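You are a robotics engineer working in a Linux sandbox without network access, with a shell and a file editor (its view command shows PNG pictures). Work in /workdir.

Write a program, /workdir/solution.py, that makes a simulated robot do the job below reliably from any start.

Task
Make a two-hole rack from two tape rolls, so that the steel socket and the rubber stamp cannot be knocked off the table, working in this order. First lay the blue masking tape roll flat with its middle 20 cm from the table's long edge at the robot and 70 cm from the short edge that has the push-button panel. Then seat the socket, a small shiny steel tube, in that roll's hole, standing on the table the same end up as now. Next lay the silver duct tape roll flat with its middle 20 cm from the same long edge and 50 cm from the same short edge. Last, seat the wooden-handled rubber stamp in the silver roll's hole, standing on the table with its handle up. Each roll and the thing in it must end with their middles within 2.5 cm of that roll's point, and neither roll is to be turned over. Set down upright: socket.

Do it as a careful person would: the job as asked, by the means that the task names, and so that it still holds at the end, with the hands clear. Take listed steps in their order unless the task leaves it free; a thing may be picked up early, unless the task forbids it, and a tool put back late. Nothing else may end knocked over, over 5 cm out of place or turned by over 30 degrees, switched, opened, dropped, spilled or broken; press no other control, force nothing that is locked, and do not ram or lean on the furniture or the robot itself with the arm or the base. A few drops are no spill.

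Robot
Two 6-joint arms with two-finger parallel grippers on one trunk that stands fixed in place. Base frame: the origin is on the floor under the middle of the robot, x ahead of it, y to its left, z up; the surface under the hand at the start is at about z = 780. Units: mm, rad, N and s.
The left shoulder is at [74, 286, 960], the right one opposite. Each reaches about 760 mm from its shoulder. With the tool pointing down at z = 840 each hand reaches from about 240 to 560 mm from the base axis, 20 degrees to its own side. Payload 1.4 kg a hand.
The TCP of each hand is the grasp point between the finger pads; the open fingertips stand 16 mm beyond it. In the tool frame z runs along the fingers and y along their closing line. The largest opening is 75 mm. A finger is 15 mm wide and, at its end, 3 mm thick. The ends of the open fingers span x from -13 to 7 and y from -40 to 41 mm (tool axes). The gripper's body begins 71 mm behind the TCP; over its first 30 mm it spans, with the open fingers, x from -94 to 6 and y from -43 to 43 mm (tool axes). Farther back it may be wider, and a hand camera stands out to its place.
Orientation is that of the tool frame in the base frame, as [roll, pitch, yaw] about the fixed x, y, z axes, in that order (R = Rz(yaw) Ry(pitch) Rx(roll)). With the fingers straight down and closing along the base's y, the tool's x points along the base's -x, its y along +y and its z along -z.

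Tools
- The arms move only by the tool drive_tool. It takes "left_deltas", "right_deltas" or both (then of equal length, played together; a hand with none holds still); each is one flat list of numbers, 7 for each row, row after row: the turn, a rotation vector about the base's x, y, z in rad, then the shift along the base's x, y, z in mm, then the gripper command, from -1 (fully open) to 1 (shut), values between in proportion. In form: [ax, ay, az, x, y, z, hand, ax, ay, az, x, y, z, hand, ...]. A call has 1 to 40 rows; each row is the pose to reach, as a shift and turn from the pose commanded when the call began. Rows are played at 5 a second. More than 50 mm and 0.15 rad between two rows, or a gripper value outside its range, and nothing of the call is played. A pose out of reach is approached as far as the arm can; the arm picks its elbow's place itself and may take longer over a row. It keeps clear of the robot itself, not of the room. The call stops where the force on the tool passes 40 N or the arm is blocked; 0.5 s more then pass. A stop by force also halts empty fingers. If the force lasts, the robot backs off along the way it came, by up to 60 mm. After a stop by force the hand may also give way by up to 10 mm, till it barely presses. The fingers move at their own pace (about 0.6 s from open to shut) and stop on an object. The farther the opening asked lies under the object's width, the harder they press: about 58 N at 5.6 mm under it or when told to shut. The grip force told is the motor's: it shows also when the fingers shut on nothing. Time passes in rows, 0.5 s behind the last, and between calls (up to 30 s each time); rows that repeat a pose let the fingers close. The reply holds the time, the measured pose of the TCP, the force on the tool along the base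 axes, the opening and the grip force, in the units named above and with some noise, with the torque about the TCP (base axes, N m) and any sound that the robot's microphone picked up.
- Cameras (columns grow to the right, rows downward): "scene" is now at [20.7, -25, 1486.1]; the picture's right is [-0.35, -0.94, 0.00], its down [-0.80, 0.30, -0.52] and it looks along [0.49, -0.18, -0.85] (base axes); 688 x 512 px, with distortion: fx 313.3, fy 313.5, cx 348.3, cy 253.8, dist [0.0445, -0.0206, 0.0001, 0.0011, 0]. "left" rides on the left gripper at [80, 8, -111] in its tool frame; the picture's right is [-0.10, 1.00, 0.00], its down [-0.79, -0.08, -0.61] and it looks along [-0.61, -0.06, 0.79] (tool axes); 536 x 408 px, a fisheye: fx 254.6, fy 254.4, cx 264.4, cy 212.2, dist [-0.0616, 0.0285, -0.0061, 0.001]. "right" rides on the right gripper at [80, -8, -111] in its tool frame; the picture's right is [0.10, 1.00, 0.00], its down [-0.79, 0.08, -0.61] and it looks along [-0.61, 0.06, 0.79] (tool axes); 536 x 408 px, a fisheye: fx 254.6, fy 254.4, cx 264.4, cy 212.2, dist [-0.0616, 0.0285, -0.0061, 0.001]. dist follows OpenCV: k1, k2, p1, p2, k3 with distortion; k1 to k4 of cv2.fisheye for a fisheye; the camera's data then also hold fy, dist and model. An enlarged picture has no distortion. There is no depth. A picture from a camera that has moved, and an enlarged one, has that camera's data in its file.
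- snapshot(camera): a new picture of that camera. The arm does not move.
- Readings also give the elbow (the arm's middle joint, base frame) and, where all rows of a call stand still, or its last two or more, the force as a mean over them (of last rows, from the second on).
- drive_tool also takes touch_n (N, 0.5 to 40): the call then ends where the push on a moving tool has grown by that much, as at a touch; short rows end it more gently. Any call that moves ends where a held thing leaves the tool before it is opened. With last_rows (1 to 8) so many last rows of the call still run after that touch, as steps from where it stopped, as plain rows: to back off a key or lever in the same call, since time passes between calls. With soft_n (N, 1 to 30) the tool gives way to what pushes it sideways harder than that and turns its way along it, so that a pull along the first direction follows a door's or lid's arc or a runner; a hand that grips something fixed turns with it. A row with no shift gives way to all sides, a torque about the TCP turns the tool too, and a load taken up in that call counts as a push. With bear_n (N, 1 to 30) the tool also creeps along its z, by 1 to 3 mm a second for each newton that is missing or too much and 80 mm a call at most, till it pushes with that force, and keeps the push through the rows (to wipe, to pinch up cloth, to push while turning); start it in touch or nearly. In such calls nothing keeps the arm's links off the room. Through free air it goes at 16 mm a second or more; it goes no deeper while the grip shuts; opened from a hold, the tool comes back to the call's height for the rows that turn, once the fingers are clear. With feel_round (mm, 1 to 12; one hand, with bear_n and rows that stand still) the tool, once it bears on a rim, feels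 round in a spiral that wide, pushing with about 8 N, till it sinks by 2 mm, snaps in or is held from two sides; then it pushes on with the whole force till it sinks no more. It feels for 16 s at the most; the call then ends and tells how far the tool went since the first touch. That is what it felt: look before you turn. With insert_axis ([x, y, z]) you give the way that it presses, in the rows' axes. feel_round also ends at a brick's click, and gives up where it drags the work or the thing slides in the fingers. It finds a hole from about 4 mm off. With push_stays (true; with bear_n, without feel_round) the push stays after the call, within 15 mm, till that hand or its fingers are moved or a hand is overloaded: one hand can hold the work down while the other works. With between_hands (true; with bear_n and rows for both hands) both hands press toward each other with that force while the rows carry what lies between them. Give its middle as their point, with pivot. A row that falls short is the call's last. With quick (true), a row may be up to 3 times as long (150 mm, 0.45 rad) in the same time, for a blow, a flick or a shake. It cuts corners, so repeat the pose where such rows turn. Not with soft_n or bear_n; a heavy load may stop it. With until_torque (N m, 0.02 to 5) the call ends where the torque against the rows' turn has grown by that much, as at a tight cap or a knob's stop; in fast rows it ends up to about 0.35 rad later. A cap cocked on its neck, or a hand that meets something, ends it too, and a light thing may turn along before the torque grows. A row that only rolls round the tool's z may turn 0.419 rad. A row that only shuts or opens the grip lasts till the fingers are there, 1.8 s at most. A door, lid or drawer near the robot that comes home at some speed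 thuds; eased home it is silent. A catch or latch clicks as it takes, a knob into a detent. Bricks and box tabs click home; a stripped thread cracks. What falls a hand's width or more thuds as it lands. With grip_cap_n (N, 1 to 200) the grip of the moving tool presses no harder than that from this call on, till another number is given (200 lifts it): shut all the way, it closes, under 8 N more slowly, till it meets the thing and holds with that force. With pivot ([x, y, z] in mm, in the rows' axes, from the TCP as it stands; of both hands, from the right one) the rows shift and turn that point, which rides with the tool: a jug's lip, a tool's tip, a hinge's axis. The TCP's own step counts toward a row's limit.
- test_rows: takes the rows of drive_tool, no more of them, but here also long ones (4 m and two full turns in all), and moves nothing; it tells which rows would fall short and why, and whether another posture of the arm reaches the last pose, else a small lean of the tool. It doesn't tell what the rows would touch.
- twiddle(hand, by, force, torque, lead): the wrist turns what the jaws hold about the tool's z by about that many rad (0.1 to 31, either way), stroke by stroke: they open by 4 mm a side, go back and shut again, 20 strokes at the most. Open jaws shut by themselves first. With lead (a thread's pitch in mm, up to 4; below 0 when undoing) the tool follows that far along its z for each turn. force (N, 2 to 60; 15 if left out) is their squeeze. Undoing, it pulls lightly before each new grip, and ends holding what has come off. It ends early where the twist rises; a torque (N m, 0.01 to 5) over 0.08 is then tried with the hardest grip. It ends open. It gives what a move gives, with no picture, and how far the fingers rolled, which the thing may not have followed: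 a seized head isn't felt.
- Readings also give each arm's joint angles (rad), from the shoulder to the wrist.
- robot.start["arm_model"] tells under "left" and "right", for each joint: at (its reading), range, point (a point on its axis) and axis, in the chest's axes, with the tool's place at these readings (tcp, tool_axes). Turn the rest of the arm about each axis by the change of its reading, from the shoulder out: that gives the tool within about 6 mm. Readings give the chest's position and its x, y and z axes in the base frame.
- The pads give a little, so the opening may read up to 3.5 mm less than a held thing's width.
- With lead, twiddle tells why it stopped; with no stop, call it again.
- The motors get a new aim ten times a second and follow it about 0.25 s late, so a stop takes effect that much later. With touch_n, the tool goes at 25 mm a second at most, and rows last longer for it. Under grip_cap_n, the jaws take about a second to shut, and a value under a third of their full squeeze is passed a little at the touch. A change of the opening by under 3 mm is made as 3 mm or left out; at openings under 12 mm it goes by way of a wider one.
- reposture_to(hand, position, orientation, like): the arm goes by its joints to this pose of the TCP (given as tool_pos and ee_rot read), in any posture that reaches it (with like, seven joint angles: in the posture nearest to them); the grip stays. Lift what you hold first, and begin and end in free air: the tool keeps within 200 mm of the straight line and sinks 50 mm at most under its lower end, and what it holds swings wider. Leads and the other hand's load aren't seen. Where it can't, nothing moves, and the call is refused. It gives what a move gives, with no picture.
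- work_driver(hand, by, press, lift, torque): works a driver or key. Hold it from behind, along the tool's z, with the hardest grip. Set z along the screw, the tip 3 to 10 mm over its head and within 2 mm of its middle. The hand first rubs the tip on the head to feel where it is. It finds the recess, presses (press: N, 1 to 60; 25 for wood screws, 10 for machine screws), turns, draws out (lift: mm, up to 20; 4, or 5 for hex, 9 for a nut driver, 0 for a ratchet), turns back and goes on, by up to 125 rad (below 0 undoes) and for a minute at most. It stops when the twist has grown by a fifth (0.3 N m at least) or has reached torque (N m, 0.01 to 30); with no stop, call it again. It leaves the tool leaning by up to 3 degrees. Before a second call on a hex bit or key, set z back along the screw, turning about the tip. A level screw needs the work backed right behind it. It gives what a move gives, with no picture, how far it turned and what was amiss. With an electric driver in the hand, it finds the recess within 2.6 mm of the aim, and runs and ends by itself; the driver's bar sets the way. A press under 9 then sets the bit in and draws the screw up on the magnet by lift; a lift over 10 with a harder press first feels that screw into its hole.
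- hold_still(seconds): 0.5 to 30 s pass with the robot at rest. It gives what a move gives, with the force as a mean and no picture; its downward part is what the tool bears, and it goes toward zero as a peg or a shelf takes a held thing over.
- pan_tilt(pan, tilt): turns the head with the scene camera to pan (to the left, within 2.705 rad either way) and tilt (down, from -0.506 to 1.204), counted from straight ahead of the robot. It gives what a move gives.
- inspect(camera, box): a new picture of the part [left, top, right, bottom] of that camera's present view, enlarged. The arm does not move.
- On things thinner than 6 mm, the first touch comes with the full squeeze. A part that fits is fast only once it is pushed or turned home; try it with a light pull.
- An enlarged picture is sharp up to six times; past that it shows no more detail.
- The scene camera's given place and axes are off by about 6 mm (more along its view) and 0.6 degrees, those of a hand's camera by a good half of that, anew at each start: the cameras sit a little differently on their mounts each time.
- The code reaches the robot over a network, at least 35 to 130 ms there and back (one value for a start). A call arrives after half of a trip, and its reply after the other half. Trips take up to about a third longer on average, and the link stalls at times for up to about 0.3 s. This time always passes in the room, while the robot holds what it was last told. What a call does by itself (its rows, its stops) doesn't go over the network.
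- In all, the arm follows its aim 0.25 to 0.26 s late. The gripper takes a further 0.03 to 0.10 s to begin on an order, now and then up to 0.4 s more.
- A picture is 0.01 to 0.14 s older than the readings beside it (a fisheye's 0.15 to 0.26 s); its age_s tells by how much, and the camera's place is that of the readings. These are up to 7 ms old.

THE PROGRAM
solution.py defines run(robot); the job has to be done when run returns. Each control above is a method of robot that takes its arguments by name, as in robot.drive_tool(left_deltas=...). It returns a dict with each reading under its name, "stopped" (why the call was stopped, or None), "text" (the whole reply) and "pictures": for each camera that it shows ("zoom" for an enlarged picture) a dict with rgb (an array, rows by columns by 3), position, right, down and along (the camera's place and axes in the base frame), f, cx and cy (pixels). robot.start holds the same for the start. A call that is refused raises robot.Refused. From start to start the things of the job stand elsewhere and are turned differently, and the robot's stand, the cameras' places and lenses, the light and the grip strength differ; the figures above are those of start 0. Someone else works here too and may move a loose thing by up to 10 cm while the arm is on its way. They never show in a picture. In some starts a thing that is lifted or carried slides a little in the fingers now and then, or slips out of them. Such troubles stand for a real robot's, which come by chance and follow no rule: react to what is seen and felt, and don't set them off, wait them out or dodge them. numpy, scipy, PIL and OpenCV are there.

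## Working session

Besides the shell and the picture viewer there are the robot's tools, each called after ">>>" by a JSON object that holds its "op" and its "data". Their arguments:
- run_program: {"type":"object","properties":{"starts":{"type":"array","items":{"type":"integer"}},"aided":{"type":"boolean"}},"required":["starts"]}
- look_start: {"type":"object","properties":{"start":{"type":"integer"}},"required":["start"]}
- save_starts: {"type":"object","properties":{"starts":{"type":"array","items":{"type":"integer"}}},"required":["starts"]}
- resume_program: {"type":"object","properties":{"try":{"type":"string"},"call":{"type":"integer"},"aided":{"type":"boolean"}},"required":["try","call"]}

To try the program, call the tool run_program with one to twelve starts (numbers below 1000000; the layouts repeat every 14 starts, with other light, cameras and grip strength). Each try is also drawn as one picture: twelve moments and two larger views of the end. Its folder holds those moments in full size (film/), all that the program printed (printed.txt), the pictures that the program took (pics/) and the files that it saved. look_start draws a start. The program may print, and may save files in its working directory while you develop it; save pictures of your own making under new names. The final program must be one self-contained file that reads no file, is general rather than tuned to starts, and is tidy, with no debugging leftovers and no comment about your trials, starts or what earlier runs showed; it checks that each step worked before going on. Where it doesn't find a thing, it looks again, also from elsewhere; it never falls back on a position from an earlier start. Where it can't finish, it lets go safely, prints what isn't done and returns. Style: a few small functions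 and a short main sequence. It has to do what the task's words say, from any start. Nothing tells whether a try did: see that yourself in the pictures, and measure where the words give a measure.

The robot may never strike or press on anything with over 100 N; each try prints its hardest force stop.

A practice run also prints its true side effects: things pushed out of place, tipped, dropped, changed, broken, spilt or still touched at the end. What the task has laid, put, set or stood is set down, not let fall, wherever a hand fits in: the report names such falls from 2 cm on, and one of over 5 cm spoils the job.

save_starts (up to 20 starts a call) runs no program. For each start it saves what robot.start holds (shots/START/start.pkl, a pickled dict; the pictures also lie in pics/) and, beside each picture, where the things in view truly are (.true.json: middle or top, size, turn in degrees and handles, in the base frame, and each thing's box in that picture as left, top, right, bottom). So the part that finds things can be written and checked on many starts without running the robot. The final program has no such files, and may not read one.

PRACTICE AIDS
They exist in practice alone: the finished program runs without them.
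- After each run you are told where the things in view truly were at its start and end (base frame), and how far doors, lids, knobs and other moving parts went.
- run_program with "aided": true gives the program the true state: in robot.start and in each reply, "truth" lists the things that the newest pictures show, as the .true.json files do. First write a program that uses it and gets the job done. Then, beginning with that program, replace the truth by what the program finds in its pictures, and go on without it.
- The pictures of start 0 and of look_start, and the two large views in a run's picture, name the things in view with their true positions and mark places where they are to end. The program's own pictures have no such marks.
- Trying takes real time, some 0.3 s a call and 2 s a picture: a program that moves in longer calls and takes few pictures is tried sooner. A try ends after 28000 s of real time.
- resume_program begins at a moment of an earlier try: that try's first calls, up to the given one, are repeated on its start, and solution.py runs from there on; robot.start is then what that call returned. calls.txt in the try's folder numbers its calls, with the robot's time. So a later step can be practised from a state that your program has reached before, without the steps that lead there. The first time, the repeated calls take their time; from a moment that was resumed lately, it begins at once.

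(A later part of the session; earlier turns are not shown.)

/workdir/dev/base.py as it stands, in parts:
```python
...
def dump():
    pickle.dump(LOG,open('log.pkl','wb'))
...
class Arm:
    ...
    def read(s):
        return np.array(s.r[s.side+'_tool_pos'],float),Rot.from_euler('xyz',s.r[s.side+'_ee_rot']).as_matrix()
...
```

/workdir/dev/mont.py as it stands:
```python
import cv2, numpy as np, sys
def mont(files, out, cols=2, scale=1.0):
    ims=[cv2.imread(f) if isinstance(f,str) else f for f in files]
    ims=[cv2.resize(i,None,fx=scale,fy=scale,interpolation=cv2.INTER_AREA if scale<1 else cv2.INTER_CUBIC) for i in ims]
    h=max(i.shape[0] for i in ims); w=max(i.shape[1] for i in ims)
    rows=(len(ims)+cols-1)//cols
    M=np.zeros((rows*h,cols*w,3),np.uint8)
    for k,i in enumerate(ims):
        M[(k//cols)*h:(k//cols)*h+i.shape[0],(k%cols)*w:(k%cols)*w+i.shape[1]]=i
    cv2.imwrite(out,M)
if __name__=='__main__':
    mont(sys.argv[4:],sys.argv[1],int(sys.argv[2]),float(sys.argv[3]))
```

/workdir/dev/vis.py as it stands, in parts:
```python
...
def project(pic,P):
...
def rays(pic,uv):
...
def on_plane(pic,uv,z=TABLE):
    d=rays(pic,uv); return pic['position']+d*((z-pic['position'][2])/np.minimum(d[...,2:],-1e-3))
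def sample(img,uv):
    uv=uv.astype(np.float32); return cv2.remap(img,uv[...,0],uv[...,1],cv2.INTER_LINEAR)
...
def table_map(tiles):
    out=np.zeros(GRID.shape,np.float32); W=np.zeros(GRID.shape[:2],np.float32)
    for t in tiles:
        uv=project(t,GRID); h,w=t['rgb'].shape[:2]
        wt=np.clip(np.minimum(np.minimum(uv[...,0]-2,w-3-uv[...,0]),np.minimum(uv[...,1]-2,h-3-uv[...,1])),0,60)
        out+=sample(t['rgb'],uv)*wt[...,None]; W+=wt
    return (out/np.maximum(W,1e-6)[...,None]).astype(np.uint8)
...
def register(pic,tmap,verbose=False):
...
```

View /workdir/dev/m1.png

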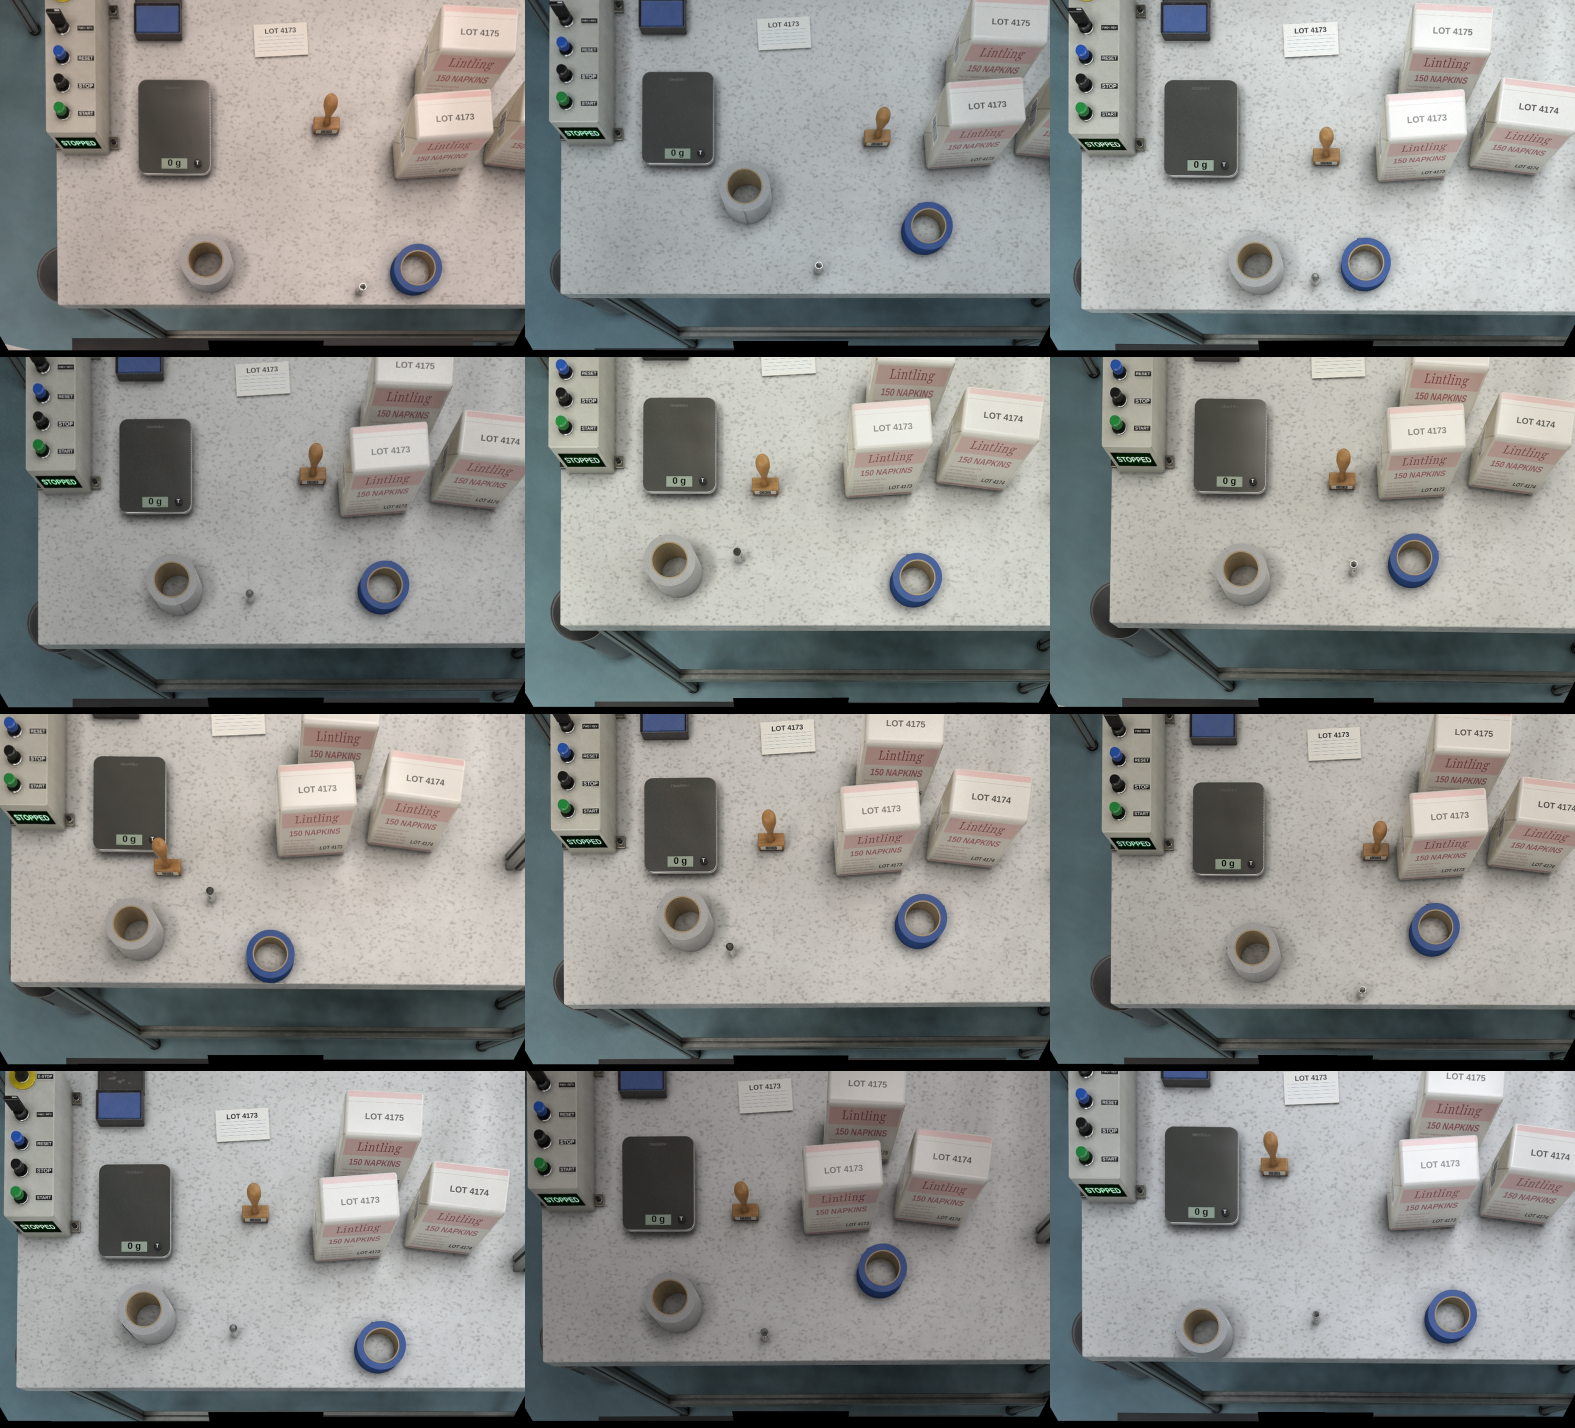

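View /workdir/dev/m2.png

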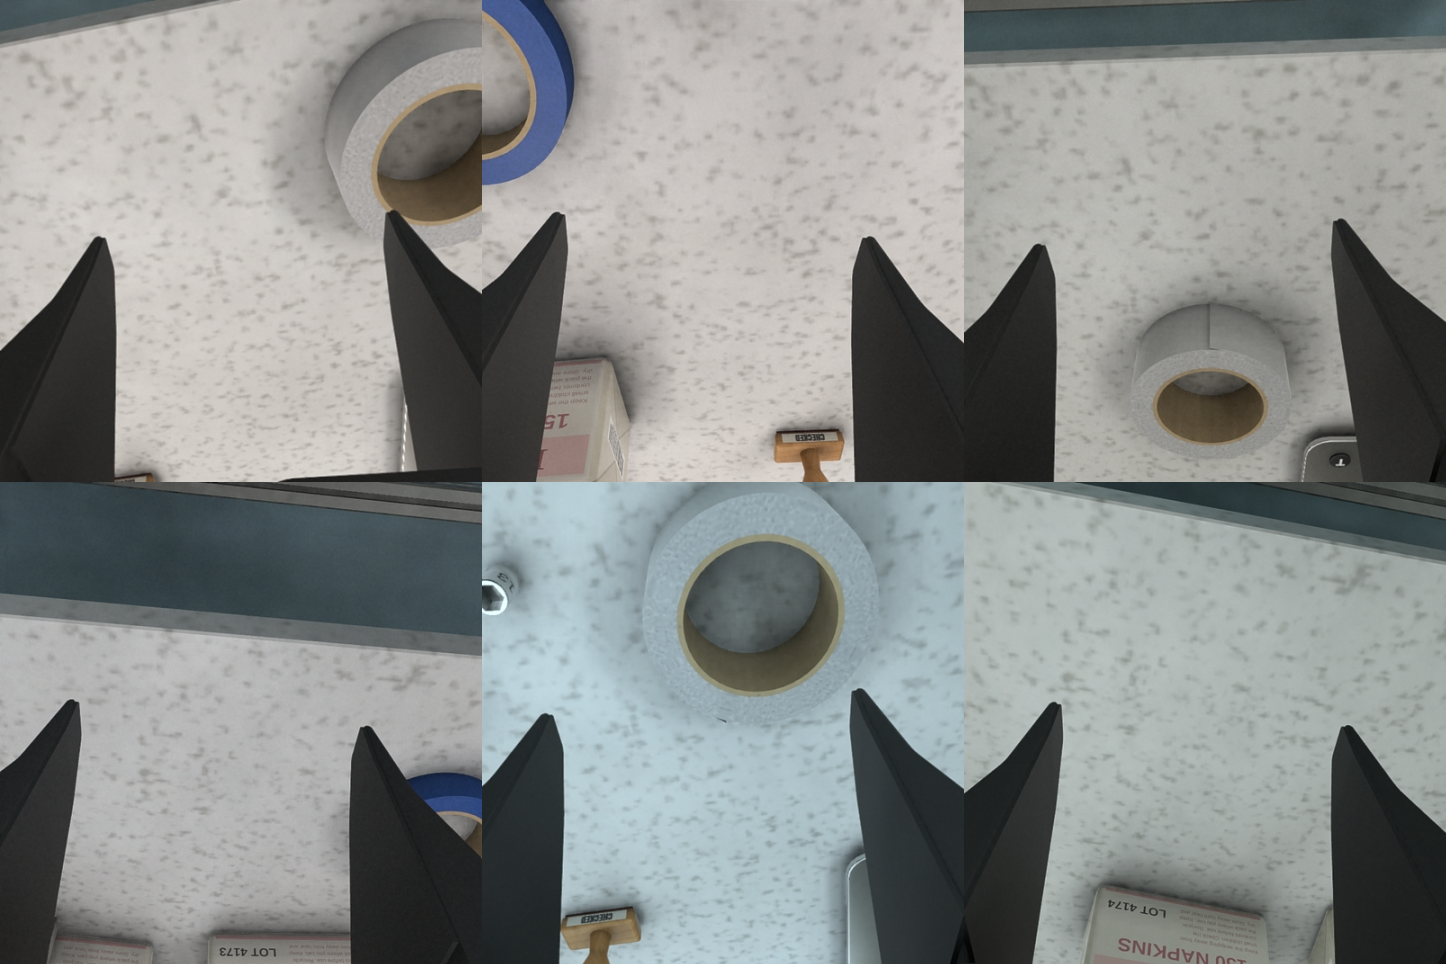

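```bash
cd /workdir; cat > dev/t5.py <<'E'
import sys,time,re; sys.path.insert(0,'dev')
from vis import *
def tips(p):
    g=cv2.resize(p['rgb'].max(2).astype(np.float32),None,fx=1,fy=1)
    m=(g<0.4*np.percentile(g,80)).astype(np.uint8)
    n,lab,st,_=cv2.connectedComponentsWithStats(m); out=[]
    h,w=m.shape
    for u in (40,w-40):
        k=np.bincount(lab[h-90:h-30,u-20:u+20].ravel())[1:].argmax()+1
        v,uu=np.nonzero(lab==k); top=v<v.min()+6
        out.append((uu[top].mean(),v[top].mean()))
    return np.array(out)
res={'left':[],'right':[]}
for s in range(14,26):
    L=pickle.load(open(f'runs/006_start{s}/log.pkl','rb')); st=L[0][1]
    for t,r in L:
        if t.startswith('tips'):
            c=t[5:]; p=r['pictures']['zoom']; uv=tips(p)
            R=Rot.from_euler('xyz',st[c+'_ee_rot']).as_matrix(); T=np.array(st[c+'_tool_pos'])
            d=rays(p,uv)@R; o=R.T@(p['position']-T)
            # points on rays with equal z and 78 apart in y
            a=d/d[:,2:]; t_=77.5/abs(a[0,1]-a[1,1]); P=o+a*t_
            print(s,c,P[0],P[1],P.mean(0)); res[c].append(P)
for c in res: print(c,np.median(res[c],0),np.std(res[c],0))
E
python3 dev/t5.py
```

```text
14 left [  4.66 -34.72  18.14] [ 5.13 42.78 18.14] [ 4.89  4.03 18.14]
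14 right [  9.16 -39.42  10.55] [ 9.73 38.08 10.55] [ 9.44 -0.67 10.55]
15 left [  5.74 -40.62  13.05] [ 5.56 36.88 13.05] [ 5.65 -1.87 13.05]
15 right [  3.28 -41.43  15.82] [ 2.87 36.07 15.82] [ 3.08 -2.68 15.82]
16 left [ 10.77 -40.23  10.75] [10.18 37.27 10.75] [10.48 -1.48 10.75]
16 right [  2.97 -37.17  16.05] [ 3.71 40.33 16.05] [ 3.34  1.58 16.05]
17 left [  9.85 -38.9   13.38] [10.04 38.6  13.38] [ 9.95 -0.15 13.38]
17 right [ 34.79 -47.08  -7.51] [19.22 30.42 -7.51] [27.   -8.33 -7.51]
18 left [  6.18 -36.92  16.67] [ 6.1  40.58 16.67] [ 6.14  1.83 16.67]
18 right [  3.34 -40.75  14.46] [ 2.97 36.75 14.46] [ 3.15 -2.   14.46]
19 left [  8.23 -37.94   9.84] [ 8.4  39.56  9.84] [8.32 0.81 9.84]
19 right [  0.94 -39.1   15.82] [ 0.53 38.4  15.82] [ 0.74 -0.35 15.82]
20 left [  2.34 -40.35  15.36] [ 2.12 37.15 15.36] [ 2.23 -1.6  15.36]
20 right [  0.06 -37.86  15.51] [ 0.17 39.64 15.51] [ 0.11  0.89 15.51]
21 left [  8.73 -37.01   9.45] [ 8.91 40.49  9.45] [8.82 1.74 9.45]
21 right [ 10.01 -38.77  10.73] [10.4  38.73 10.73] [10.21 -0.02 10.73]
22 left [  5.27 -37.73  14.  ] [ 5.26 39.77 14.  ] [ 5.26  1.02 14.  ]
22 right [  7.79 -37.41  12.73] [ 7.21 40.09 12.73] [ 7.5   1.34 12.73]
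23 left [ 10.39 -36.57   4.24] [19.54 40.93  4.24] [14.97  2.18  4.24]
23 right [  2.21 -37.58  18.15] [ 1.97 39.92 18.15] [ 2.09  1.17 18.15]
24 left [ 11.05 -38.65  11.75] [11.29 38.85 11.75] [11.17  0.1  11.75]
24 right [  7.37 -40.2   14.31] [ 7.15 37.3  14.31] [ 7.26 -1.45 14.31]
25 left [  2.63 -40.13  17.2 ] [ 2.91 37.37 17.2 ] [ 2.77 -1.38 17.2 ]
25 right [ 10.77 -39.38   4.55] [10.04 38.12  4.55] [10.4  -0.63  4.55]
left [[  7.21 -38.29  13.22]
 [  7.25  39.21  13.22]] [[2.97 1.76 3.76]
 [4.47 1.76 3.76]]
right [[  5.35 -39.24  14.39]
 [  5.43  38.26  14.39]] [[8.88 2.58 6.75]
 [5.25 2.58 6.75]]
```

```bash
cd /workdir; cat > dev/t6.py <<'E'
import sys,time,re; sys.path.insert(0,'dev')
from vis import *
from mont import mont
from scipy.ndimage import binary_fill_holes
from scipy.spatial.transform import Rotation as Rot
ims=[]; data=[]
def wood(p):
    f=p['rgb'].astype(np.float32); f=cv2.GaussianBlur(f,(0,0),.7); g=f.mean(2); w=np.median(f[(g>np.percentile(g,70))&(g<np.percentile(g,95))],0)
    l=np.log(f/w+.03); return l[...,0]-l[...,1],l[...,1]-l[...,2]
for s in (2,5,10,13):
    L=pickle.load(open(f'runs/004_start{s}/log.pkl','rb'))
    M=table_map([r['pictures']['zoom'] for t,r in L if t=='tile']); views=[]
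    for k,(t,r) in enumerate(L):
        if t=='zoom rubber stamp': views.append(r['pictures']['zoom'])
        if t=='hand rubber stamp':
            q=register(list(r['pictures'].values())[0],M)[0]; z=L[k+1][1]['pictures']['zoom']
            views.append(dict(z,**{k:q[k] for k in('position','right','down','along')}))
    c=[t for t in L[1][1]['truth'] if t['name']=='rubber stamp'][0]['centre']
    data.append((c,views))
    for p in views[:3]:
        a,b=wood(p); u,v=project(p,c).astype(int); u=np.clip(u,130,p['rgb'].shape[1]-130); v=np.clip(v,130,p['rgb'].shape[0]-130); sl=np.s_[v-130:v+130,u-130:u+130]
        if s in(2,13): ims+= [p['rgb'][sl][...,::-1], cv2.cvtColor(np.clip(a[sl]*500+30,0,255).astype(np.uint8),cv2.COLOR_GRAY2BGR)]
pickle.dump(data,open('dev/stampviews.pkl','wb'))
mont(ims,'dev/m1.png',6,1)
E
python3 dev/t6.py
```

```text
(no output)
```

View /workdir/dev/m1.png

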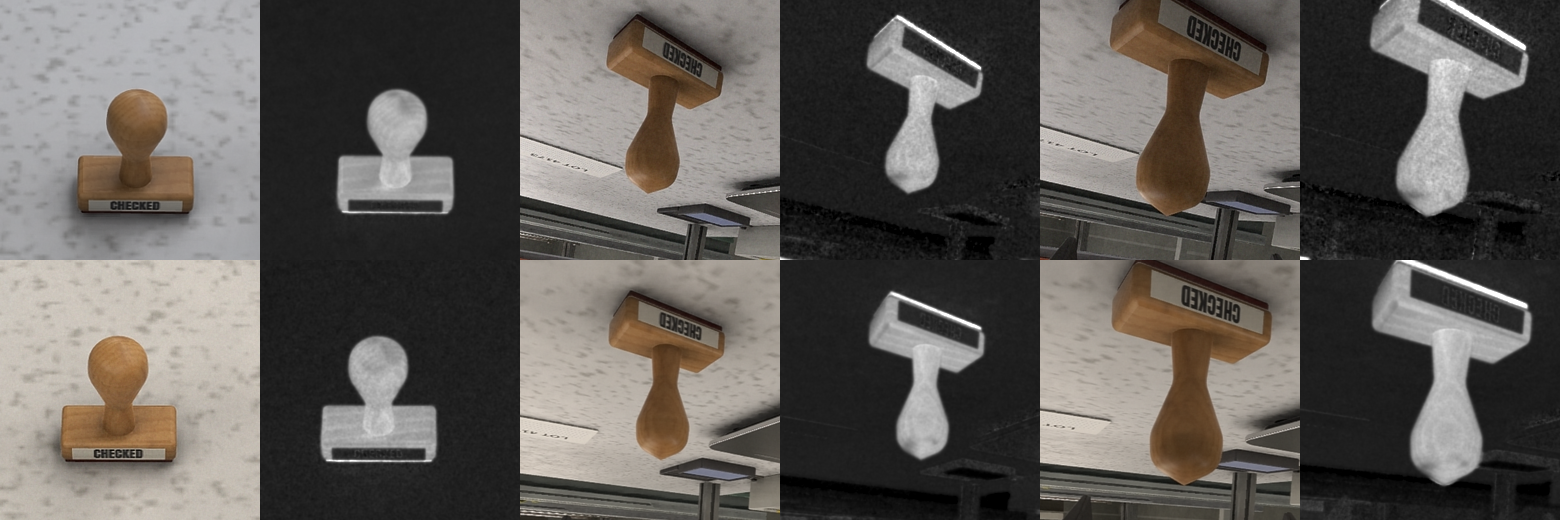

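```bash
cd /workdir; cat > dev/t7.py <<'E'
import sys,time,re; sys.path.insert(0,'dev')
from vis import *
from mont import mont
data=pickle.load(open('dev/stampviews.pkl','rb'))
def outline(p,c):
    f=p['rgb'].astype(np.float32); f=cv2.GaussianBlur(f,(0,0),.7); g=f.mean(2); w=np.median(f[(g>np.percentile(g,70))&(g<np.percentile(g,95))],0)
    l=np.log(f/w+.03); a=l[...,0]-l[...,1]; a=cv2.resize(a,None,fx=3,fy=3,interpolation=cv2.INTER_LINEAR)
    cs,_=cv2.findContours((a>.19).astype(np.uint8),cv2.RETR_EXTERNAL,cv2.CHAIN_APPROX_NONE)
    uv=project(p,c)*3
    C=max(cs,key=lambda k:cv2.contourArea(k)*(cv2.pointPolygonTest(k,tuple(uv),True)>-150))[:,0]
    C=(C[::max(1,len(C)//150)]+.5)/3-.5
    return C[(C>2).all(1)&(C<np.array(p['rgb'].shape[1::-1])-3).all(1)]
Z=np.array([15,24,32,40,48,56,62,68,73,78.])
def sdf(P,s):
    hx,hy,top,rd=s[:4]; prof=np.r_[s[4:],0]
    q=np.abs(P-[0,0,(top+3)/2])-[hx-rd,hy-rd,(top-3)/2-rd]
    box=np.linalg.norm(np.maximum(q,0),axis=-1)+np.minimum(q.max(-1),0)-rd
    sole=(np.abs(P-[0,0,2])-[hx-2,hy-2,2]).max(-1)
    r=np.hypot(P[...,0],P[...,1]); z=P[...,2]
    sl=np.interp(z,Z,np.gradient(prof,Z))
    h=np.maximum((r-np.interp(z,Z,prof))/np.hypot(1,sl),np.maximum(z-78,15-z))
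    return np.minimum(np.minimum(box,sole),h)
obs=[[(p['position'],rays(p,outline(p,c))) for p in views] for c,views in data]
def res(x,split=False):
    s=x[:13]; out=[]
    for k,O in enumerate(obs):
        px,py,yaw=x[13+3*k:16+3*k]; R=Rot.from_euler('z',yaw).as_matrix(); c=np.array([px,py,780])
        for o,d in O:
            t=(d@(c+[0,0,39]-o))[:,None]+np.arange(-50,50,1.)
            out.append(sdf((o+d[:,None]*t[...,None]-c)@R,s).min(1))
    return out if split else np.concatenate(out)
x0=np.r_[31,16,20,3,7,7,6,8,11,13,14,13,8]
for (c,views),O in zip(data,obs):
    p=views[0]; m=on_plane(p,outline(p,c).mean(0),810); x0=np.r_[x0,m[:2],np.pi/2]
r=least_squares(res,x0,loss='soft_l1',f_scale=.5,diff_step=None,x_scale=np.r_[np.ones(13),np.tile([1,1,.03],4)])
print(r.x[:4],list(zip(Z,r.x[4:13].round(1)))); print(r.x[13:].reshape(-1,3),[c for c,v in data]); print([ (np.median(e).round(2),np.abs(e).mean().round(2)) for e in res(r.x,True)])
E
python3 dev/t7.py | sed 's/np.float64//g'
```

```text
[29.33 13.91 14.41 -1.53] [((15.0), (9.4)), ((24.0), (7.4)), ((32.0), (6.2)), ((40.0), (8.0)), ((48.0), (11.3)), ((56.0), (14.4)), ((62.0), (14.8)), ((68.0), (13.1)), ((73.0), (3.4))]
[[601.17 -10.14   1.57]
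 [679.32 -32.74   1.56]
 [645.91 129.31   1.59]
 [657.47  15.04   1.58]] [[612.0, -8.0, 819.0], [697.0, -33.0, 819.0], [658.0, 127.0, 819.0], [660.0, 8.0, 819.0]]
[((0.3), (0.41)), ((-0.2), (1.23)), ((-0.01), (1.28)), ((-0.19), (1.47)), ((-0.27), (1.77)), ((0.14), (0.26)), ((-0.11), (0.41)), ((-0.5), (1.52)), ((0.25), (0.35)), ((-0.07), (0.51)), ((-0.08), (1.5)), ((0.54), (0.56)), ((-0.09), (1.34)), ((0.05), (1.37)), ((-0.27), (1.27)), ((-0.25), (1.31))]
```

```bash
cd /workdir; cat >> dev/t7.py <<'E'
# side view of rays at the plane through the axis
ims=[]
for k,(c,views) in enumerate(data):
    px,py,yaw=r.x[13+3*k:16+3*k]; C=np.array([px,py,780])
    for p in views[-1:]:
        n=C-p['position']; n[2]=0; n/=np.linalg.norm(n); t=np.array([-n[1],n[0],0])
        a,z=np.meshgrid(np.arange(-45,45,.25),np.arange(90,-20,-.25))
        im=sample(p['rgb'],project(p,C+a[...,None]*t+z[...,None]*np.array([0,0,1.])))[...,::-1].copy()
        for zz in range(0,90,10): cv2.line(im,(0,(90-zz)*4),(360,(90-zz)*4),(255,0,0),1); cv2.putText(im,str(zz),(0,(90-zz)*4),0,.4,(0,0,255))
        for aa in (-15,0,15): cv2.line(im,((45+aa)*4,0),((45+aa)*4,440),(255,0,0),1)
        print(p['position']-C); ims.append(im)
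mont(ims,'dev/m1.png',4,1)
E
python3 dev/t7.py | tail -4
```

```text
[-133.1    87.     84.93]
[-146.22  -65.22   88.02]
[-161.05   56.55   88.06]
[-145.73   78.5    93.77]
```

View /workdir/dev/m1.png

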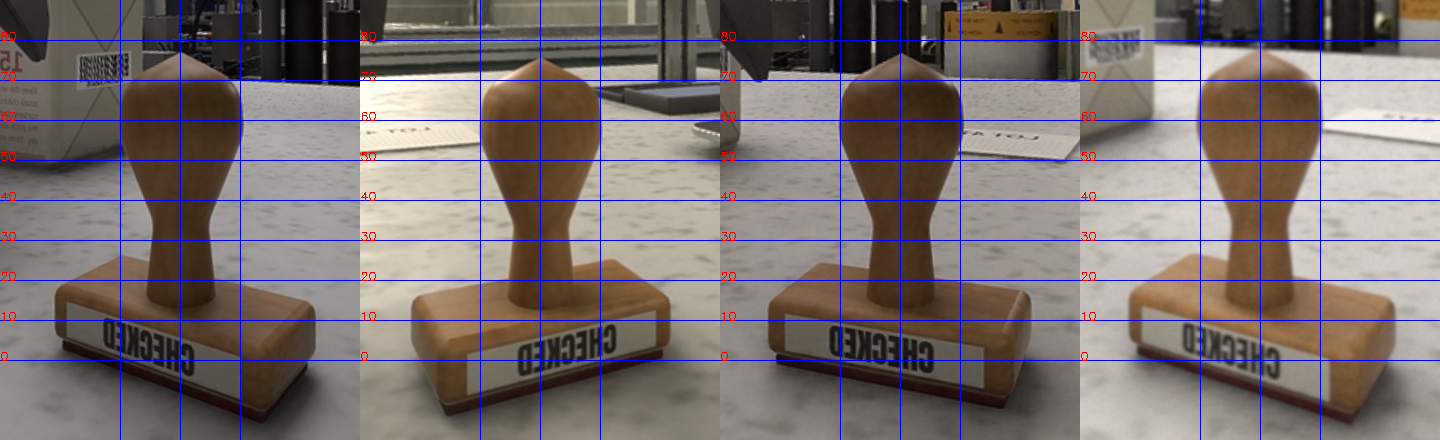

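```bash
cd /workdir; python3 - <<'E'
import re
s=open('dev/t7.py').read()
s=s[:s.index('# side view')]
s=s.replace("Z=np.array([15,24,32,40,48,56,62,68,73,78.])","Z=np.array([18,26,34,42,50,56,62,68,71,77.5])")
s=s.replace("x0=np.r_[31,16,20,3,7,7,6,8,11,13,14,13,8]","x0=np.r_[31,13,19,3,8.5,7.8,7.3,10,13,15,15.3,14.2,11]")
s=s.replace("m=on_plane(p,outline(p,c).mean(0),810); x0=np.r_[x0,m[:2],np.pi/2]","x0=np.r_[x0,[[601.17,-10.14,1.57],[679.32,-32.74,1.56],[645.91,129.31,1.59],[657.47,15.04,1.58]][(len(x0)-13)//3]]")
s=s.replace("loss='soft_l1',f_scale=.5","loss='cauchy',f_scale=.7")
s+='''
ims=[]; E=res(r.x,True); k=0
for c,views in data:
    for p in views:
        im=p['rgb'][...,::-1].copy(); C=outline(p,c)
        for (u,v),e in zip(C,E[k]): cv2.circle(im,(int(u),int(v)),1,(0,255,0) if abs(e)<.7 else (0,0,255) if e>0 else (255,0,0),-1)
        u,v=project(p,c).astype(int); u=np.clip(u,130,p['rgb'].shape[1]-130); v=np.clip(v,130,p['rgb'].shape[0]-130)
        ims.append(im[v-130:v+130,u-130:u+130]); k+=1
mont(ims[:12],'dev/m1.png',6,1)
'''
open('dev/t7.py','w').write(s)
E
python3 dev/t7.py | sed 's/np.float64//g'
```

```text
[ 29.37  13.72  15.4  -10.43] [((18.0), (8.2)), ((26.0), (7.1)), ((34.0), (6.2)), ((42.0), (8.9)), ((50.0), (11.9)), ((56.0), (14.4)), ((62.0), (14.6)), ((68.0), (13.5)), ((71.0), (4.4))]
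[[600.94 -10.12   1.56]
 [678.94 -32.89   1.57]
 [645.56 129.39   1.58]
 [657.03  15.06   1.57]] [[612.0, -8.0, 819.0], [697.0, -33.0, 819.0], [658.0, 127.0, 819.0], [660.0, 8.0, 819.0]]
[((0.2), (0.39)), ((-0.13), (1.19)), ((-0.05), (1.25)), ((-0.27), (1.51)), ((-0.26), (1.82)), ((0.07), (0.19)), ((-0.18), (0.39)), ((-0.47), (1.58)), ((0.12), (0.33)), ((-0.12), (0.44)), ((-0.12), (1.46)), ((0.4), (0.47)), ((-0.04), (1.28)), ((0.15), (1.31)), ((-0.28), (1.24)), ((-0.24), (1.28))]
```

View /workdir/dev/m1.png

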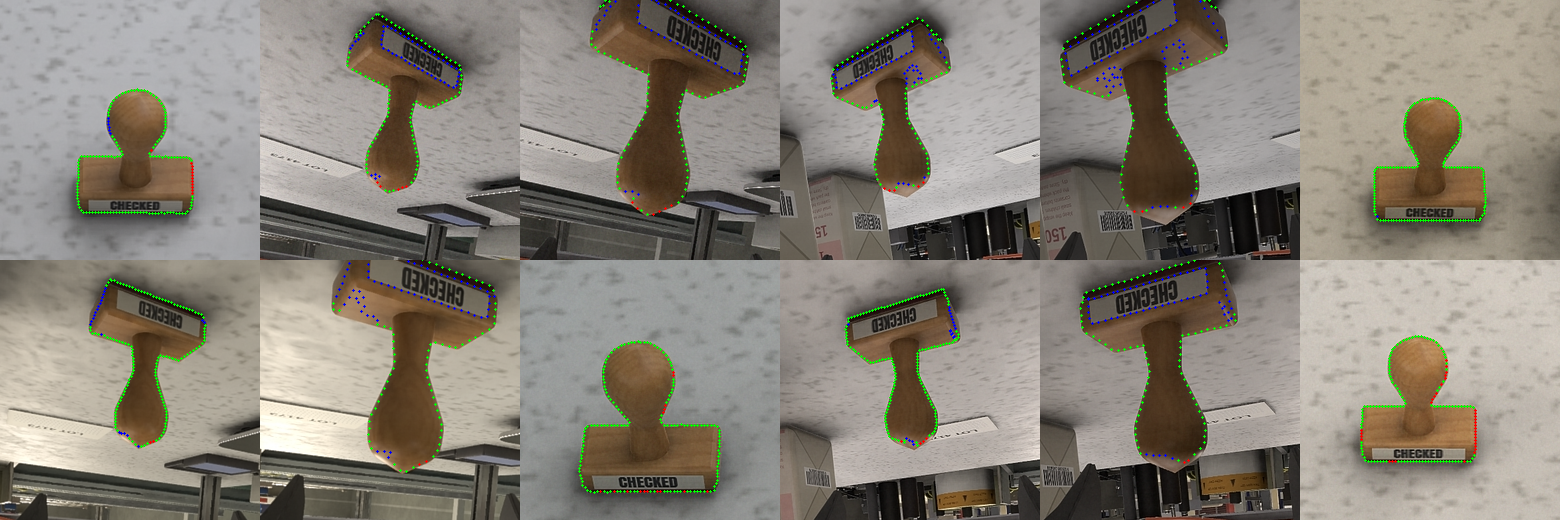

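```bash
cd /workdir; cat > dev/p1.py <<'E'
"""Makes a two-hole rack from two tape rolls and seats the socket and the stamp in it.

The head camera gives a top-down map of the table. Each hand picture is matched against the
speckles of that map, which tells where the hand truly is. Units: mm and rad.
"""
from collections import namedtuple
from itertools import product

import cv2
import numpy as np
from numpy.linalg import inv, norm
from scipy import ndimage, stats
from scipy.optimize import least_squares
from scipy.spatial.transform import Rotation

TABLE = 780.0
UP = np.array([0.0, 0.0, 1.0])
MAP_X, MAP_Y = (150, 1000), (-600, 720)

Thing = namedtuple("Thing", "name radius height grip_height grip_width")
BLUE = Thing("blue masking tape roll", 56, 25, 18, 18)
SILVER = Thing("silver duct tape roll", 57.5, 48, 33, 19.5)
SOCKET = Thing("socket", 9.2, 28, 18, 18)
STAMP = Thing("rubber stamp", 33, 78, 61, 31)
HOLE, CORE = 38, 41  # inner and outer radius of a roll's card core


# ---------------------------------------------------------------- poses and pictures

def pose(position=(0, 0, 0), rotation=np.eye(3)):
    matrix = np.eye(4)
    matrix[:3, :3], matrix[:3, 3] = rotation, position
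    return matrix


def turned(vector):
    return Rotation.from_rotvec(vector).as_matrix()


def turn_between(start, end):
    return Rotation.from_matrix(end[:3, :3] @ start[:3, :3].T).as_rotvec()


def nudged(frame, shift=(0, 0, 0), turn=(0, 0, 0)):
    """The frame, shifted and turned about its own origin, both in base axes."""
    return pose(frame[:3, 3] + shift, turned(turn) @ frame[:3, :3])


def apply(frame, points):
    return points @ frame[:3, :3].T + frame[:3, 3]


def plane(xs, ys, height=0.0):
    """A grid of points, 1 mm apart, at a height over the table."""
    x, y = np.mgrid[xs[0]:xs[1], ys[0]:ys[1]]
    return np.dstack([x, y, np.full(x.shape, TABLE + height)])


class View:
    """A picture together with its camera."""

    def __init__(self, picture):
        axes = np.array([picture[key] for key in ("right", "down", "along")], float).T
        self.pose = pose(picture["position"], Rotation.from_matrix(axes).as_matrix())
        self.rgb = picture["rgb"].astype(np.float32)
        self.size = np.array(self.rgb.shape[1::-1])
        self.focal = np.array([picture["f"], picture.get("fy", picture["f"])])
        self.centre = np.array([picture["cx"], picture["cy"]])
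        self.fisheye = [*picture["dist"][::-1], 1] if picture.get("model") == "fisheye" else None

    def project(self, points):
        local = apply(inv(self.pose), points)
        side = np.maximum(norm(local[..., :2], axis=-1, keepdims=True), 1e-9)
        angle = np.minimum(np.arctan2(side, local[..., 2:]), 1.5)
        radius = angle * np.polyval(self.fisheye, angle ** 2) if self.fisheye else np.tan(angle)
        return local[..., :2] / side * radius * self.focal + self.centre

    def rays(self, pixels):
        flat = (pixels - self.centre) / self.focal
        radius = np.maximum(norm(flat, axis=-1, keepdims=True), 1e-9)
        angle = np.arctan(radius)
        for _ in range(6 if self.fisheye else 0):
            angle = radius / np.polyval(self.fisheye, angle ** 2)
        local = np.concatenate([flat / radius * np.sin(angle), np.cos(angle)], -1)
        return local @ self.pose[:3, :3].T

    def on_plane(self, pixels, height=0.0):
        rays, eye = self.rays(pixels), self.pose[:3, 3]
        return eye + rays * (TABLE + height - eye[2]) / np.minimum(rays[..., 2:], -1e-3)

    def sample(self, points):
        """The colours seen at a grid of points; black outside the picture."""
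        return cv2.remap(self.rgb, self.project(points).astype(np.float32), None, cv2.INTER_LINEAR)

    def balance(self, table_colours):
        """Scales the colours so that the bare table reads 1, 1, 1."""
        colours = table_colours.reshape(-1, 3)
        light = colours.sum(1)
        self.rgb /= np.median(colours[light >= np.median(light)], 0) + 1e-3


def chroma(rgb):
    """How much redder than green, and how much greener than blue, each pixel is."""
    red, green, blue = np.log(np.moveaxis(rgb, -1, 0) + 0.02)
    return red - green, green - blue


def map_table(robot, head):
    """Joins enlarged head pictures into one view from straight above, 1 mm a pixel."""
    grid, total, weights = plane(MAP_X, MAP_Y), 0, 1e-6
    for xs, ys in product([(220, 530), (500, 1000)], [(-600, -140), (-180, 280), (240, 720)]):
        corners = head.project(np.array([[x, y, TABLE] for x in xs for y in ys]))
        box = np.clip([corners.min(0), corners.max(0)], 0, head.size).astype(int).ravel().tolist()
        tile = View(robot.inspect(camera="scene", box=box)["pictures"]["zoom"])
        pixels = tile.project(grid)
        weight = np.clip(np.minimum(pixels, tile.size - 1 - pixels).min(-1, keepdims=True) - 2, 0, 60)
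        total, weights = total + tile.sample(grid) * weight, weights + weight
    x, y, z = head.pose[:3, 3]
    view = View(dict(rgb=total / weights, position=(x, y, z), right=(0, 1, 0), down=(1, 0, 0), along=-UP,
                     f=z - TABLE, cx=y - MAP_Y[0], cy=x - MAP_X[0]))
    view.balance(view.sample(plane((380, 580), (-350, 450))))
    return view


def speckles(rgb):
    grey = np.log(rgb.mean(2) + 0.1 * np.percentile(rgb[::4, ::4], 90) + 1e-6).astype(np.float32)
    return np.clip(cv2.GaussianBlur(grey, (0, 0), 1) - cv2.GaussianBlur(grey, (0, 0), 4), -0.06, 0.06)


def match_patches(view, top, search, half=16):
    """Pairs of pixels: where a patch of the table is seen, and where the map expects it."""
    ground = view.on_plane(np.dstack(np.meshgrid(*map(np.arange, view.size))))
    seen, expected = speckles(view.rgb), speckles(top.sample(ground))
    eye, grey = view.pose[:3, 3], view.rgb.mean(2)
    usable = norm(ground - eye, axis=2) < 6 * (eye[2] - TABLE)
    usable &= ndimage.uniform_filter(1.0 * (grey < 0.3 * np.percentile(grey, 90)), 2 * half) < 0.05
    pairs = []
    for u, v in product(*(range(half + 3, n - half - 3, half) for n in view.size)):
        if not usable[v, u]:
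            continue
        left, upper = max(0, u - half - search), max(0, v - half - search)
        score = cv2.matchTemplate(expected[upper:v + half + search, left:u + half + search],
                                  seen[v - half:v + half, u - half:u + half], cv2.TM_CCOEFF_NORMED)
        peak = summit(score)
        if score.max() > 0.45 and peak is not None:
            pairs.append([(u, v), peak[::-1] + (left + half, upper + half)])
    return np.reshape(pairs, (-1, 2, 2)).transpose(1, 0, 2)


def summit(score):
    """Row and column of the highest score, between pixels; None if it lies on the border."""
    row, column = np.unravel_index(score.argmax(), score.shape)
    if not (0 < row < score.shape[0] - 1 and 0 < column < score.shape[1] - 1):
        return None
    before, at, after = np.array([score[row - 1:row + 2, column], score[row, column - 1:column + 2]]).T
    return (row, column) + (before - after) / (2 * (before - 2 * at + after) - 1e-9)


def register(view, top):
    """Corrects a hand picture's pose and colours by the table in it. Tells whether that worked."""
    guess, change = view.pose, np.zeros(6)

    def misses(change):
        view.pose = nudged(guess, change[:3], change[3:] / 200)
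        return view.project(ground) - seen

    for search in (45, 8, 3):
        seen, expected = match_patches(view, top, search)
        if len(seen) < 20:
            return False
        if search > 8:  # keep the largest group of patches that are displaced alike
            apart = lambda points: norm(points[:, None] - points, axis=2)
            alike = apart(seen - expected) < 4 + 0.08 * apart(seen)
            group = alike[alike.sum(1).argmax()]
            seen, expected = seen[group], expected[group]
        ground = view.on_plane(expected)
        change = least_squares(lambda c: np.r_[misses(c).ravel(), 0.02 * c], change, loss="cauchy",
                               f_scale=3 if search > 8 else 1).x
        good = norm(misses(change), axis=1) < 1.2
    if good.sum() < max(20, 0.5 * len(good)):
        return False
    view.balance(view.sample(ground[None, good]))
    return True


# ---------------------------------------------------------------- finding things

def edge_line(band):
    """Slope and offset of the line where the rows of a band of the map step up to the table."""
    band = cv2.GaussianBlur(band, (0, 0), 1.5)
    bright = band > 0.8 * np.percentile(band, 85, axis=1, keepdims=True)
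    steps = ndimage.binary_opening(bright, np.ones((1, 12))).argmax(1)
    return stats.siegelslopes(steps)[:2]


def table_frame(top):
    """The table's corner at the robot and the panel; x runs along the short edge, -y along the long one."""
    slope, front = edge_line(top.sample(plane((MAP_X[0], 600), (-400, 450)))[..., 0].T)
    near = int(MAP_X[0] + front + 900 * slope) + 20
    lean, side = edge_line(top.sample(plane((near, near + 260), (300, MAP_Y[1])))[:, ::-1, 0])
    y = MAP_Y[1] - 1 - side
    corner = (MAP_X[0] + front + slope * (y + 400), y, TABLE)
    return pose(corner, turned(-np.arctan(slope) * UP)) @ np.array([[1, 0, 0, 0], [-lean - -slope, 1, 0, 0], [0, 0, 1, 0], [0, 0, 0, 1]])


def search_grid(near, height, margin):
    """The points to search at a height: round a place, or else all over the table."""
    if near is None:
        return plane((200, 880), (-560, 560), height)
    x, y = near[:2].astype(int)
    return plane((x - margin, x + margin), (y - margin, y + margin), height)


def ring_mean(image, inner, outer, spin=0):
    """The mean of the image on a ring round each pixel, weighted by cos and sin of spin times the angle."""
    x, y = np.mgrid[-int(outer) - 1:int(outer) + 2, -int(outer) - 1:int(outer) + 2]
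    ring = np.clip(np.minimum(np.hypot(x, y) - inner, outer - np.hypot(x, y)) + 0.5, 0, 1)
    kernel = ring / ring.sum() * np.exp(1j * spin * np.arctan2(y, x))
    filtered = lambda part, weights: cv2.filter2D(part.astype(np.float32), -1, weights.astype(np.float32))
    return filtered(image.real, kernel.real) + (filtered(image.imag, kernel.imag) if spin else 0)


def best_place(score, grid, least):
    peak = summit(score)
    DEBUG.append(score)
    if peak is None or score.max() < least:
        return None
    return pose((*(grid[0, 0, :2] + peak), TABLE))


def find_roll(view, roll, near=None):
    """A roll that lies flat, found by the brown ring of its core and the tape's colour round it."""
    grid = search_grid(near, roll.height, 90)
    warm, yellow = chroma(view.sample(grid))
    card = np.clip((yellow - 0.08) / 0.2, 0, 1) * (warm > 0)
    score = ring_mean(card, HOLE, CORE) - ring_mean(card, CORE, CORE + 3)
    blue = ring_mean(yellow < -0.25, CORE + 3, roll.radius - 3) > 0.3
    return best_place(score * (blue == (roll is BLUE)), grid, 0.3)


def find_socket(view, near=None):
    """The standing socket, found by the round edge of its upper rim, be that bright or dark."""
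    grid = search_grid(near, SOCKET.height, 40)
    rgb = view.sample(grid)
    grey = cv2.GaussianBlur(np.log(rgb.mean(2) + 0.1), (0, 0), 0.7)
    dx, dy = np.gradient(grey)
    slope = dx + 1j * dy
    score = ring_mean(slope ** 2 / (np.abs(slope) ** 2 + 0.06 ** 2), 8, 10, spin=2)
    return best_place(score, grid, 0.3)


def stamp_distance(points):
    """How far points, given in the stamp's own frame, lie outside it."""
    heights = [18, 34, 42, 50, 56, 62, 68, 71, 77.5]
    radii = [8.4, 7, 9.7, 12.8, 14.8, 15.2, 14, 11, 0]
    over = np.abs(points - (0, 0, 11)) - (28, 10, 5)
    block = norm(np.maximum(over, 0), axis=-1) + np.minimum(over.max(-1), 0) - 3
    sole = (np.abs(points - (0, 0, 2)) - (29.5, 11.5, 2)).max(-1)
    z = points[..., 2]
    handle = (norm(points[..., :2], axis=-1) - np.interp(z, heights, radii)) * np.interp(z, (66, 72), (1, 0.5))
    return np.minimum(np.minimum(block, sole), np.maximum(handle, np.abs(z - 46) - 32))


def wood_outline(view, near):
    """Pixels on the outline of the wooden patch nearest to a place, or of the largest on the table."""
    warm, yellow = chroma(cv2.GaussianBlur(view.rgb, (0, 0), 0.8))
    wood = ndimage.binary_fill_holes(ndimage.binary_closing((warm > 0.2) & (warm + yellow > 0.45), iterations=2))
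    patches, count = ndimage.label(wood)
    index = np.arange(1, count + 1)
    weight = ndimage.sum((warm > 0.27) & (yellow > 0.35), patches, index)
    if near is not None and count:
        middles = np.array(ndimage.center_of_mass(wood, patches, index))[:, ::-1]
        weight *= norm(middles - view.project(near), axis=1) < 70
    if not count or weight.max() < 100:
        return None
    patch = patches == index[weight.argmax()]
    pixels = np.argwhere(patch & ~ndimage.binary_erosion(patch, border_value=1))[:, ::-1]
    return pixels[::1 + len(pixels) // 200]


def fit_stamp(view, outline, guess, free):
    """Moves the stamp's model until it fills the outline. free weighs the three shifts and turns."""
    eye, rays = view.pose[:3, 3], view.rays(outline)
    depths = rays @ (apply(guess, 39 * UP) - eye)
    points = eye + rays[:, None] * (depths[:, None] + np.arange(-45, 46, 1.5))[..., None]
    placed = lambda change: nudged(guess, change[:3] * free[:3], change[3:6] * free[3:] / 40)
    misses = lambda change: stamp_distance(apply(inv(placed(change)), points)).min(1) + change[6]
    change = np.zeros(7)
    for scale in (4, 0.7):
        change = least_squares(lambda c: np.r_[misses(c), c[:6] * 0.05, c[6] * 2], change, loss="cauchy", f_scale=scale,
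                               max_nfev=30).x
    return np.mean(np.abs(misses(change)) < 1.2), placed(change), change[6]


def find_stamp(view, near=None):
    """The standing stamp, found by the outline of its wood."""
    outline = wood_outline(view, None if near is None else near + 30 * UP)
    if outline is None:
        return None
    foot = view.on_plane(outline.mean(0), 30) - 30 * UP if near is None else near
    fits = [fit_stamp(view, outline, pose(foot, turned(yaw * UP)), np.array([1, 1, 0, 0, 0, 1])) for yaw in (-1, 0, 1, 1.57)]
    share, place, bias = max(fits, key=lambda fit: fit[0])
    DEBUG.append((share, bias))
    return place if share > 0.6 else None


def find(view, thing, near=None):
    """The pose of the middle of a thing's foot, or None."""
    if thing is STAMP:
        return find_stamp(view, near)
    return find_socket(view, near) if thing is SOCKET else find_roll(view, thing, near)
DEBUG=[]
E
cat > dev/t8.py <<'E'
import sys,time,re,pickle,glob; sys.path.insert(0,'dev')
from p1 import *
np.set_printoptions(precision=1,suppress=True,linewidth=190)
NAMES={BLUE:'masking tape',SILVER:'duct tape',SOCKET:'socket',STAMP:'rubber stamp'}
class Fake:
    def __init__(s,tiles): s.t=list(tiles)
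    def inspect(s,**k): return s.t.pop(0)
def load(f):
    L=pickle.load(open(f,'rb')); r=[r for t,r in L if t=='scene'][0]; T={t['name']:t for t in r['truth']}
    for t in L[0][1]['truth']: T.setdefault(t['name'],t)
    return L,T,map_table(Fake([r for t,r in L if t=='tile']),View(r['pictures']['scene']))
def second(score):
    s=score.copy(); r,c=np.unravel_index(s.argmax(),s.shape); s[max(0,r-20):r+20,max(0,c-20):c+20]=-1; r2,c2=np.unravel_index(s.argmax(),s.shape)
    return f'{score.max():.2f}/{s.max():.2f}'
if __name__=='__main__':
  for f in sorted(glob.glob('runs/00[46]_*/log.pkl')):
    t0=time.time(); L,T,top=load(f); t1=time.time()
    F=table_frame(top); st=T['white table front strip']['top']; c=np.array([st[0]-125,st[1]+870,780])
    out=[]; P=[];Q=[]
    for th in NAMES:
        p=find(top,th); d=DEBUG[-1]
        if p is None: out.append('None'); continue
        P.append(p[:2,3]); Q.append(T[NAMES[th]]['centre'][:2])
        out.append(f"{apply(inv(F),p[:3,3])[:2]-(np.array(Q[-1])-c[:2])} {second(d) if th is not STAMP else '%.2f %.2f'%d}")
    print(f[9:16],(F[:3,3]-c)[:2],'%.1f'%np.degrees(F[1,0]),*out,round(t1-t0,1),round(time.time()-t1,1))
E
python3 dev/t8.py
```

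```text
start10 [  -7.6 -107.7] 24.0 [-7.9 32.5] 0.32/0.01 [-3.8 55.2] 0.35/0.17 [-2.2 86.4] 0.72/0.59 [ -6.8 -33.1] 0.81 1.65 4.9 5.2
start13 [-0.3  4. ] 0.0 [-3.7  5.1] 0.33/0.00 [-1.3  2.3] 0.41/0.16 [-1.1  3.2] 0.83/0.68 [1.1 4.5] 0.87 2.76 3.3 5.1
start2/ [ 2.  -8.5] -0.5 [-6.6 11.4] 0.31/0.00 [-4.5  6.4] 0.35/0.14 [435.4 533.5] 0.62/0.55 [-6.7 10.2] 0.93 2.82 2.7 4.6
start5/ [ -4.4 -14. ] 0.0 None None [176.9 243.4] 0.78/0.61 [-9.7 13.1] 0.72 2.69 2.6 5.2
start14 [15.  -9.1] 0.5 [-4.2 16.8] 0.32/0.00 [-3.5  6.5] 0.37/0.17 [278.9 387.5] 0.64/0.62 [-1.8  8.6] 0.91 3.10 3.2 4.7
start15 [-9. -6.] 0.0 None [-6.4  6.9] 0.32/0.17 [449.  598.7] 0.67/0.65 [-5.5 12.5] 0.76 2.45 2.9 5.0
start16 [4.3 4. ] 0.0 [-0.6 -3.4] 0.44/0.01 [-0.3 -0.4] 0.51/0.15 [-0.5 -1.9] 0.66/0.53 [ 5.5 -4.2] 0.79 1.00 3.2 4.3
start17 [  5.4 -12. ] -0.0 [-2.7  7.3] 0.35/0.00 [-1.9  5. ] 0.39/0.17 [-1.6  6. ] 0.73/0.65 [-0.5  6. ] 0.80 1.52 3.0 4.8
start18 [ 1. -6.] 0.0 [-0.9 -1.4] 0.38/0.00 [-0.   1.5] 0.44/0.18 [-0.   0.8] 0.92/0.60 [ 3.9 -1.3] 0.88 2.69 3.2 4.2
start19 [  7.6 -13.6] -0.9 [-3.9  7.7] 0.35/0.00 [-1.7  4.6] 0.41/0.17 [183.9 239.6] 0.70/0.52 [-1.5  7.1] 0.78 1.81 3.1 5.3
start20 [1.7 2. ] 0.0 [-3.   3.6] 0.34/0.00 [-1.   1.6] 0.41/0.16 [-2.1  1.7] 0.90/0.51 [-0.4  2.2] 0.80 1.24 3.2 5.5
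start21 [ -2.3 -14. ] -0.0 [-1.5  6.8] 0.39/0.00 [-1.6  6. ] 0.43/0.17 [-1.2  6.5] 0.87/0.64 [2.  5.8] 0.87 2.83 3.3 4.9
start22 [ -0.4 -17. ] -0.0 [-6.4 16.6] 0.30/0.00 [-3.5  8.4] 0.33/0.16 [285.8 267.4] 0.62/0.57 [-6.1 11.2] 0.75 2.37 2.9 5.0
start23 [-14.  -10.7] -0.6 [-1.9  5.7] 0.37/0.00 [-1.6  4.6] 0.39/0.18 [-0.9  5.4] 0.79/0.56 [-2.6  7.4] 0.79 1.44 3.0 4.6
start24 [ -3.7 -13. ] 0.0 [-4.1 10.4] 0.36/0.00 [-2.4  5.4] 0.39/0.17 [-1.7  7.6] 0.74/0.52 [-2.   8.9] 0.81 1.31 3.1 4.1
start25 [10.6  2. ] 0.0 [-1.6 -2.3] 0.38/0.00 [-1.6 -0.6] 0.47/0.17 [229.9 205.6] 0.58/0.50 [ 7.  -2.6] 0.83 1.08 2.7 4.8
```

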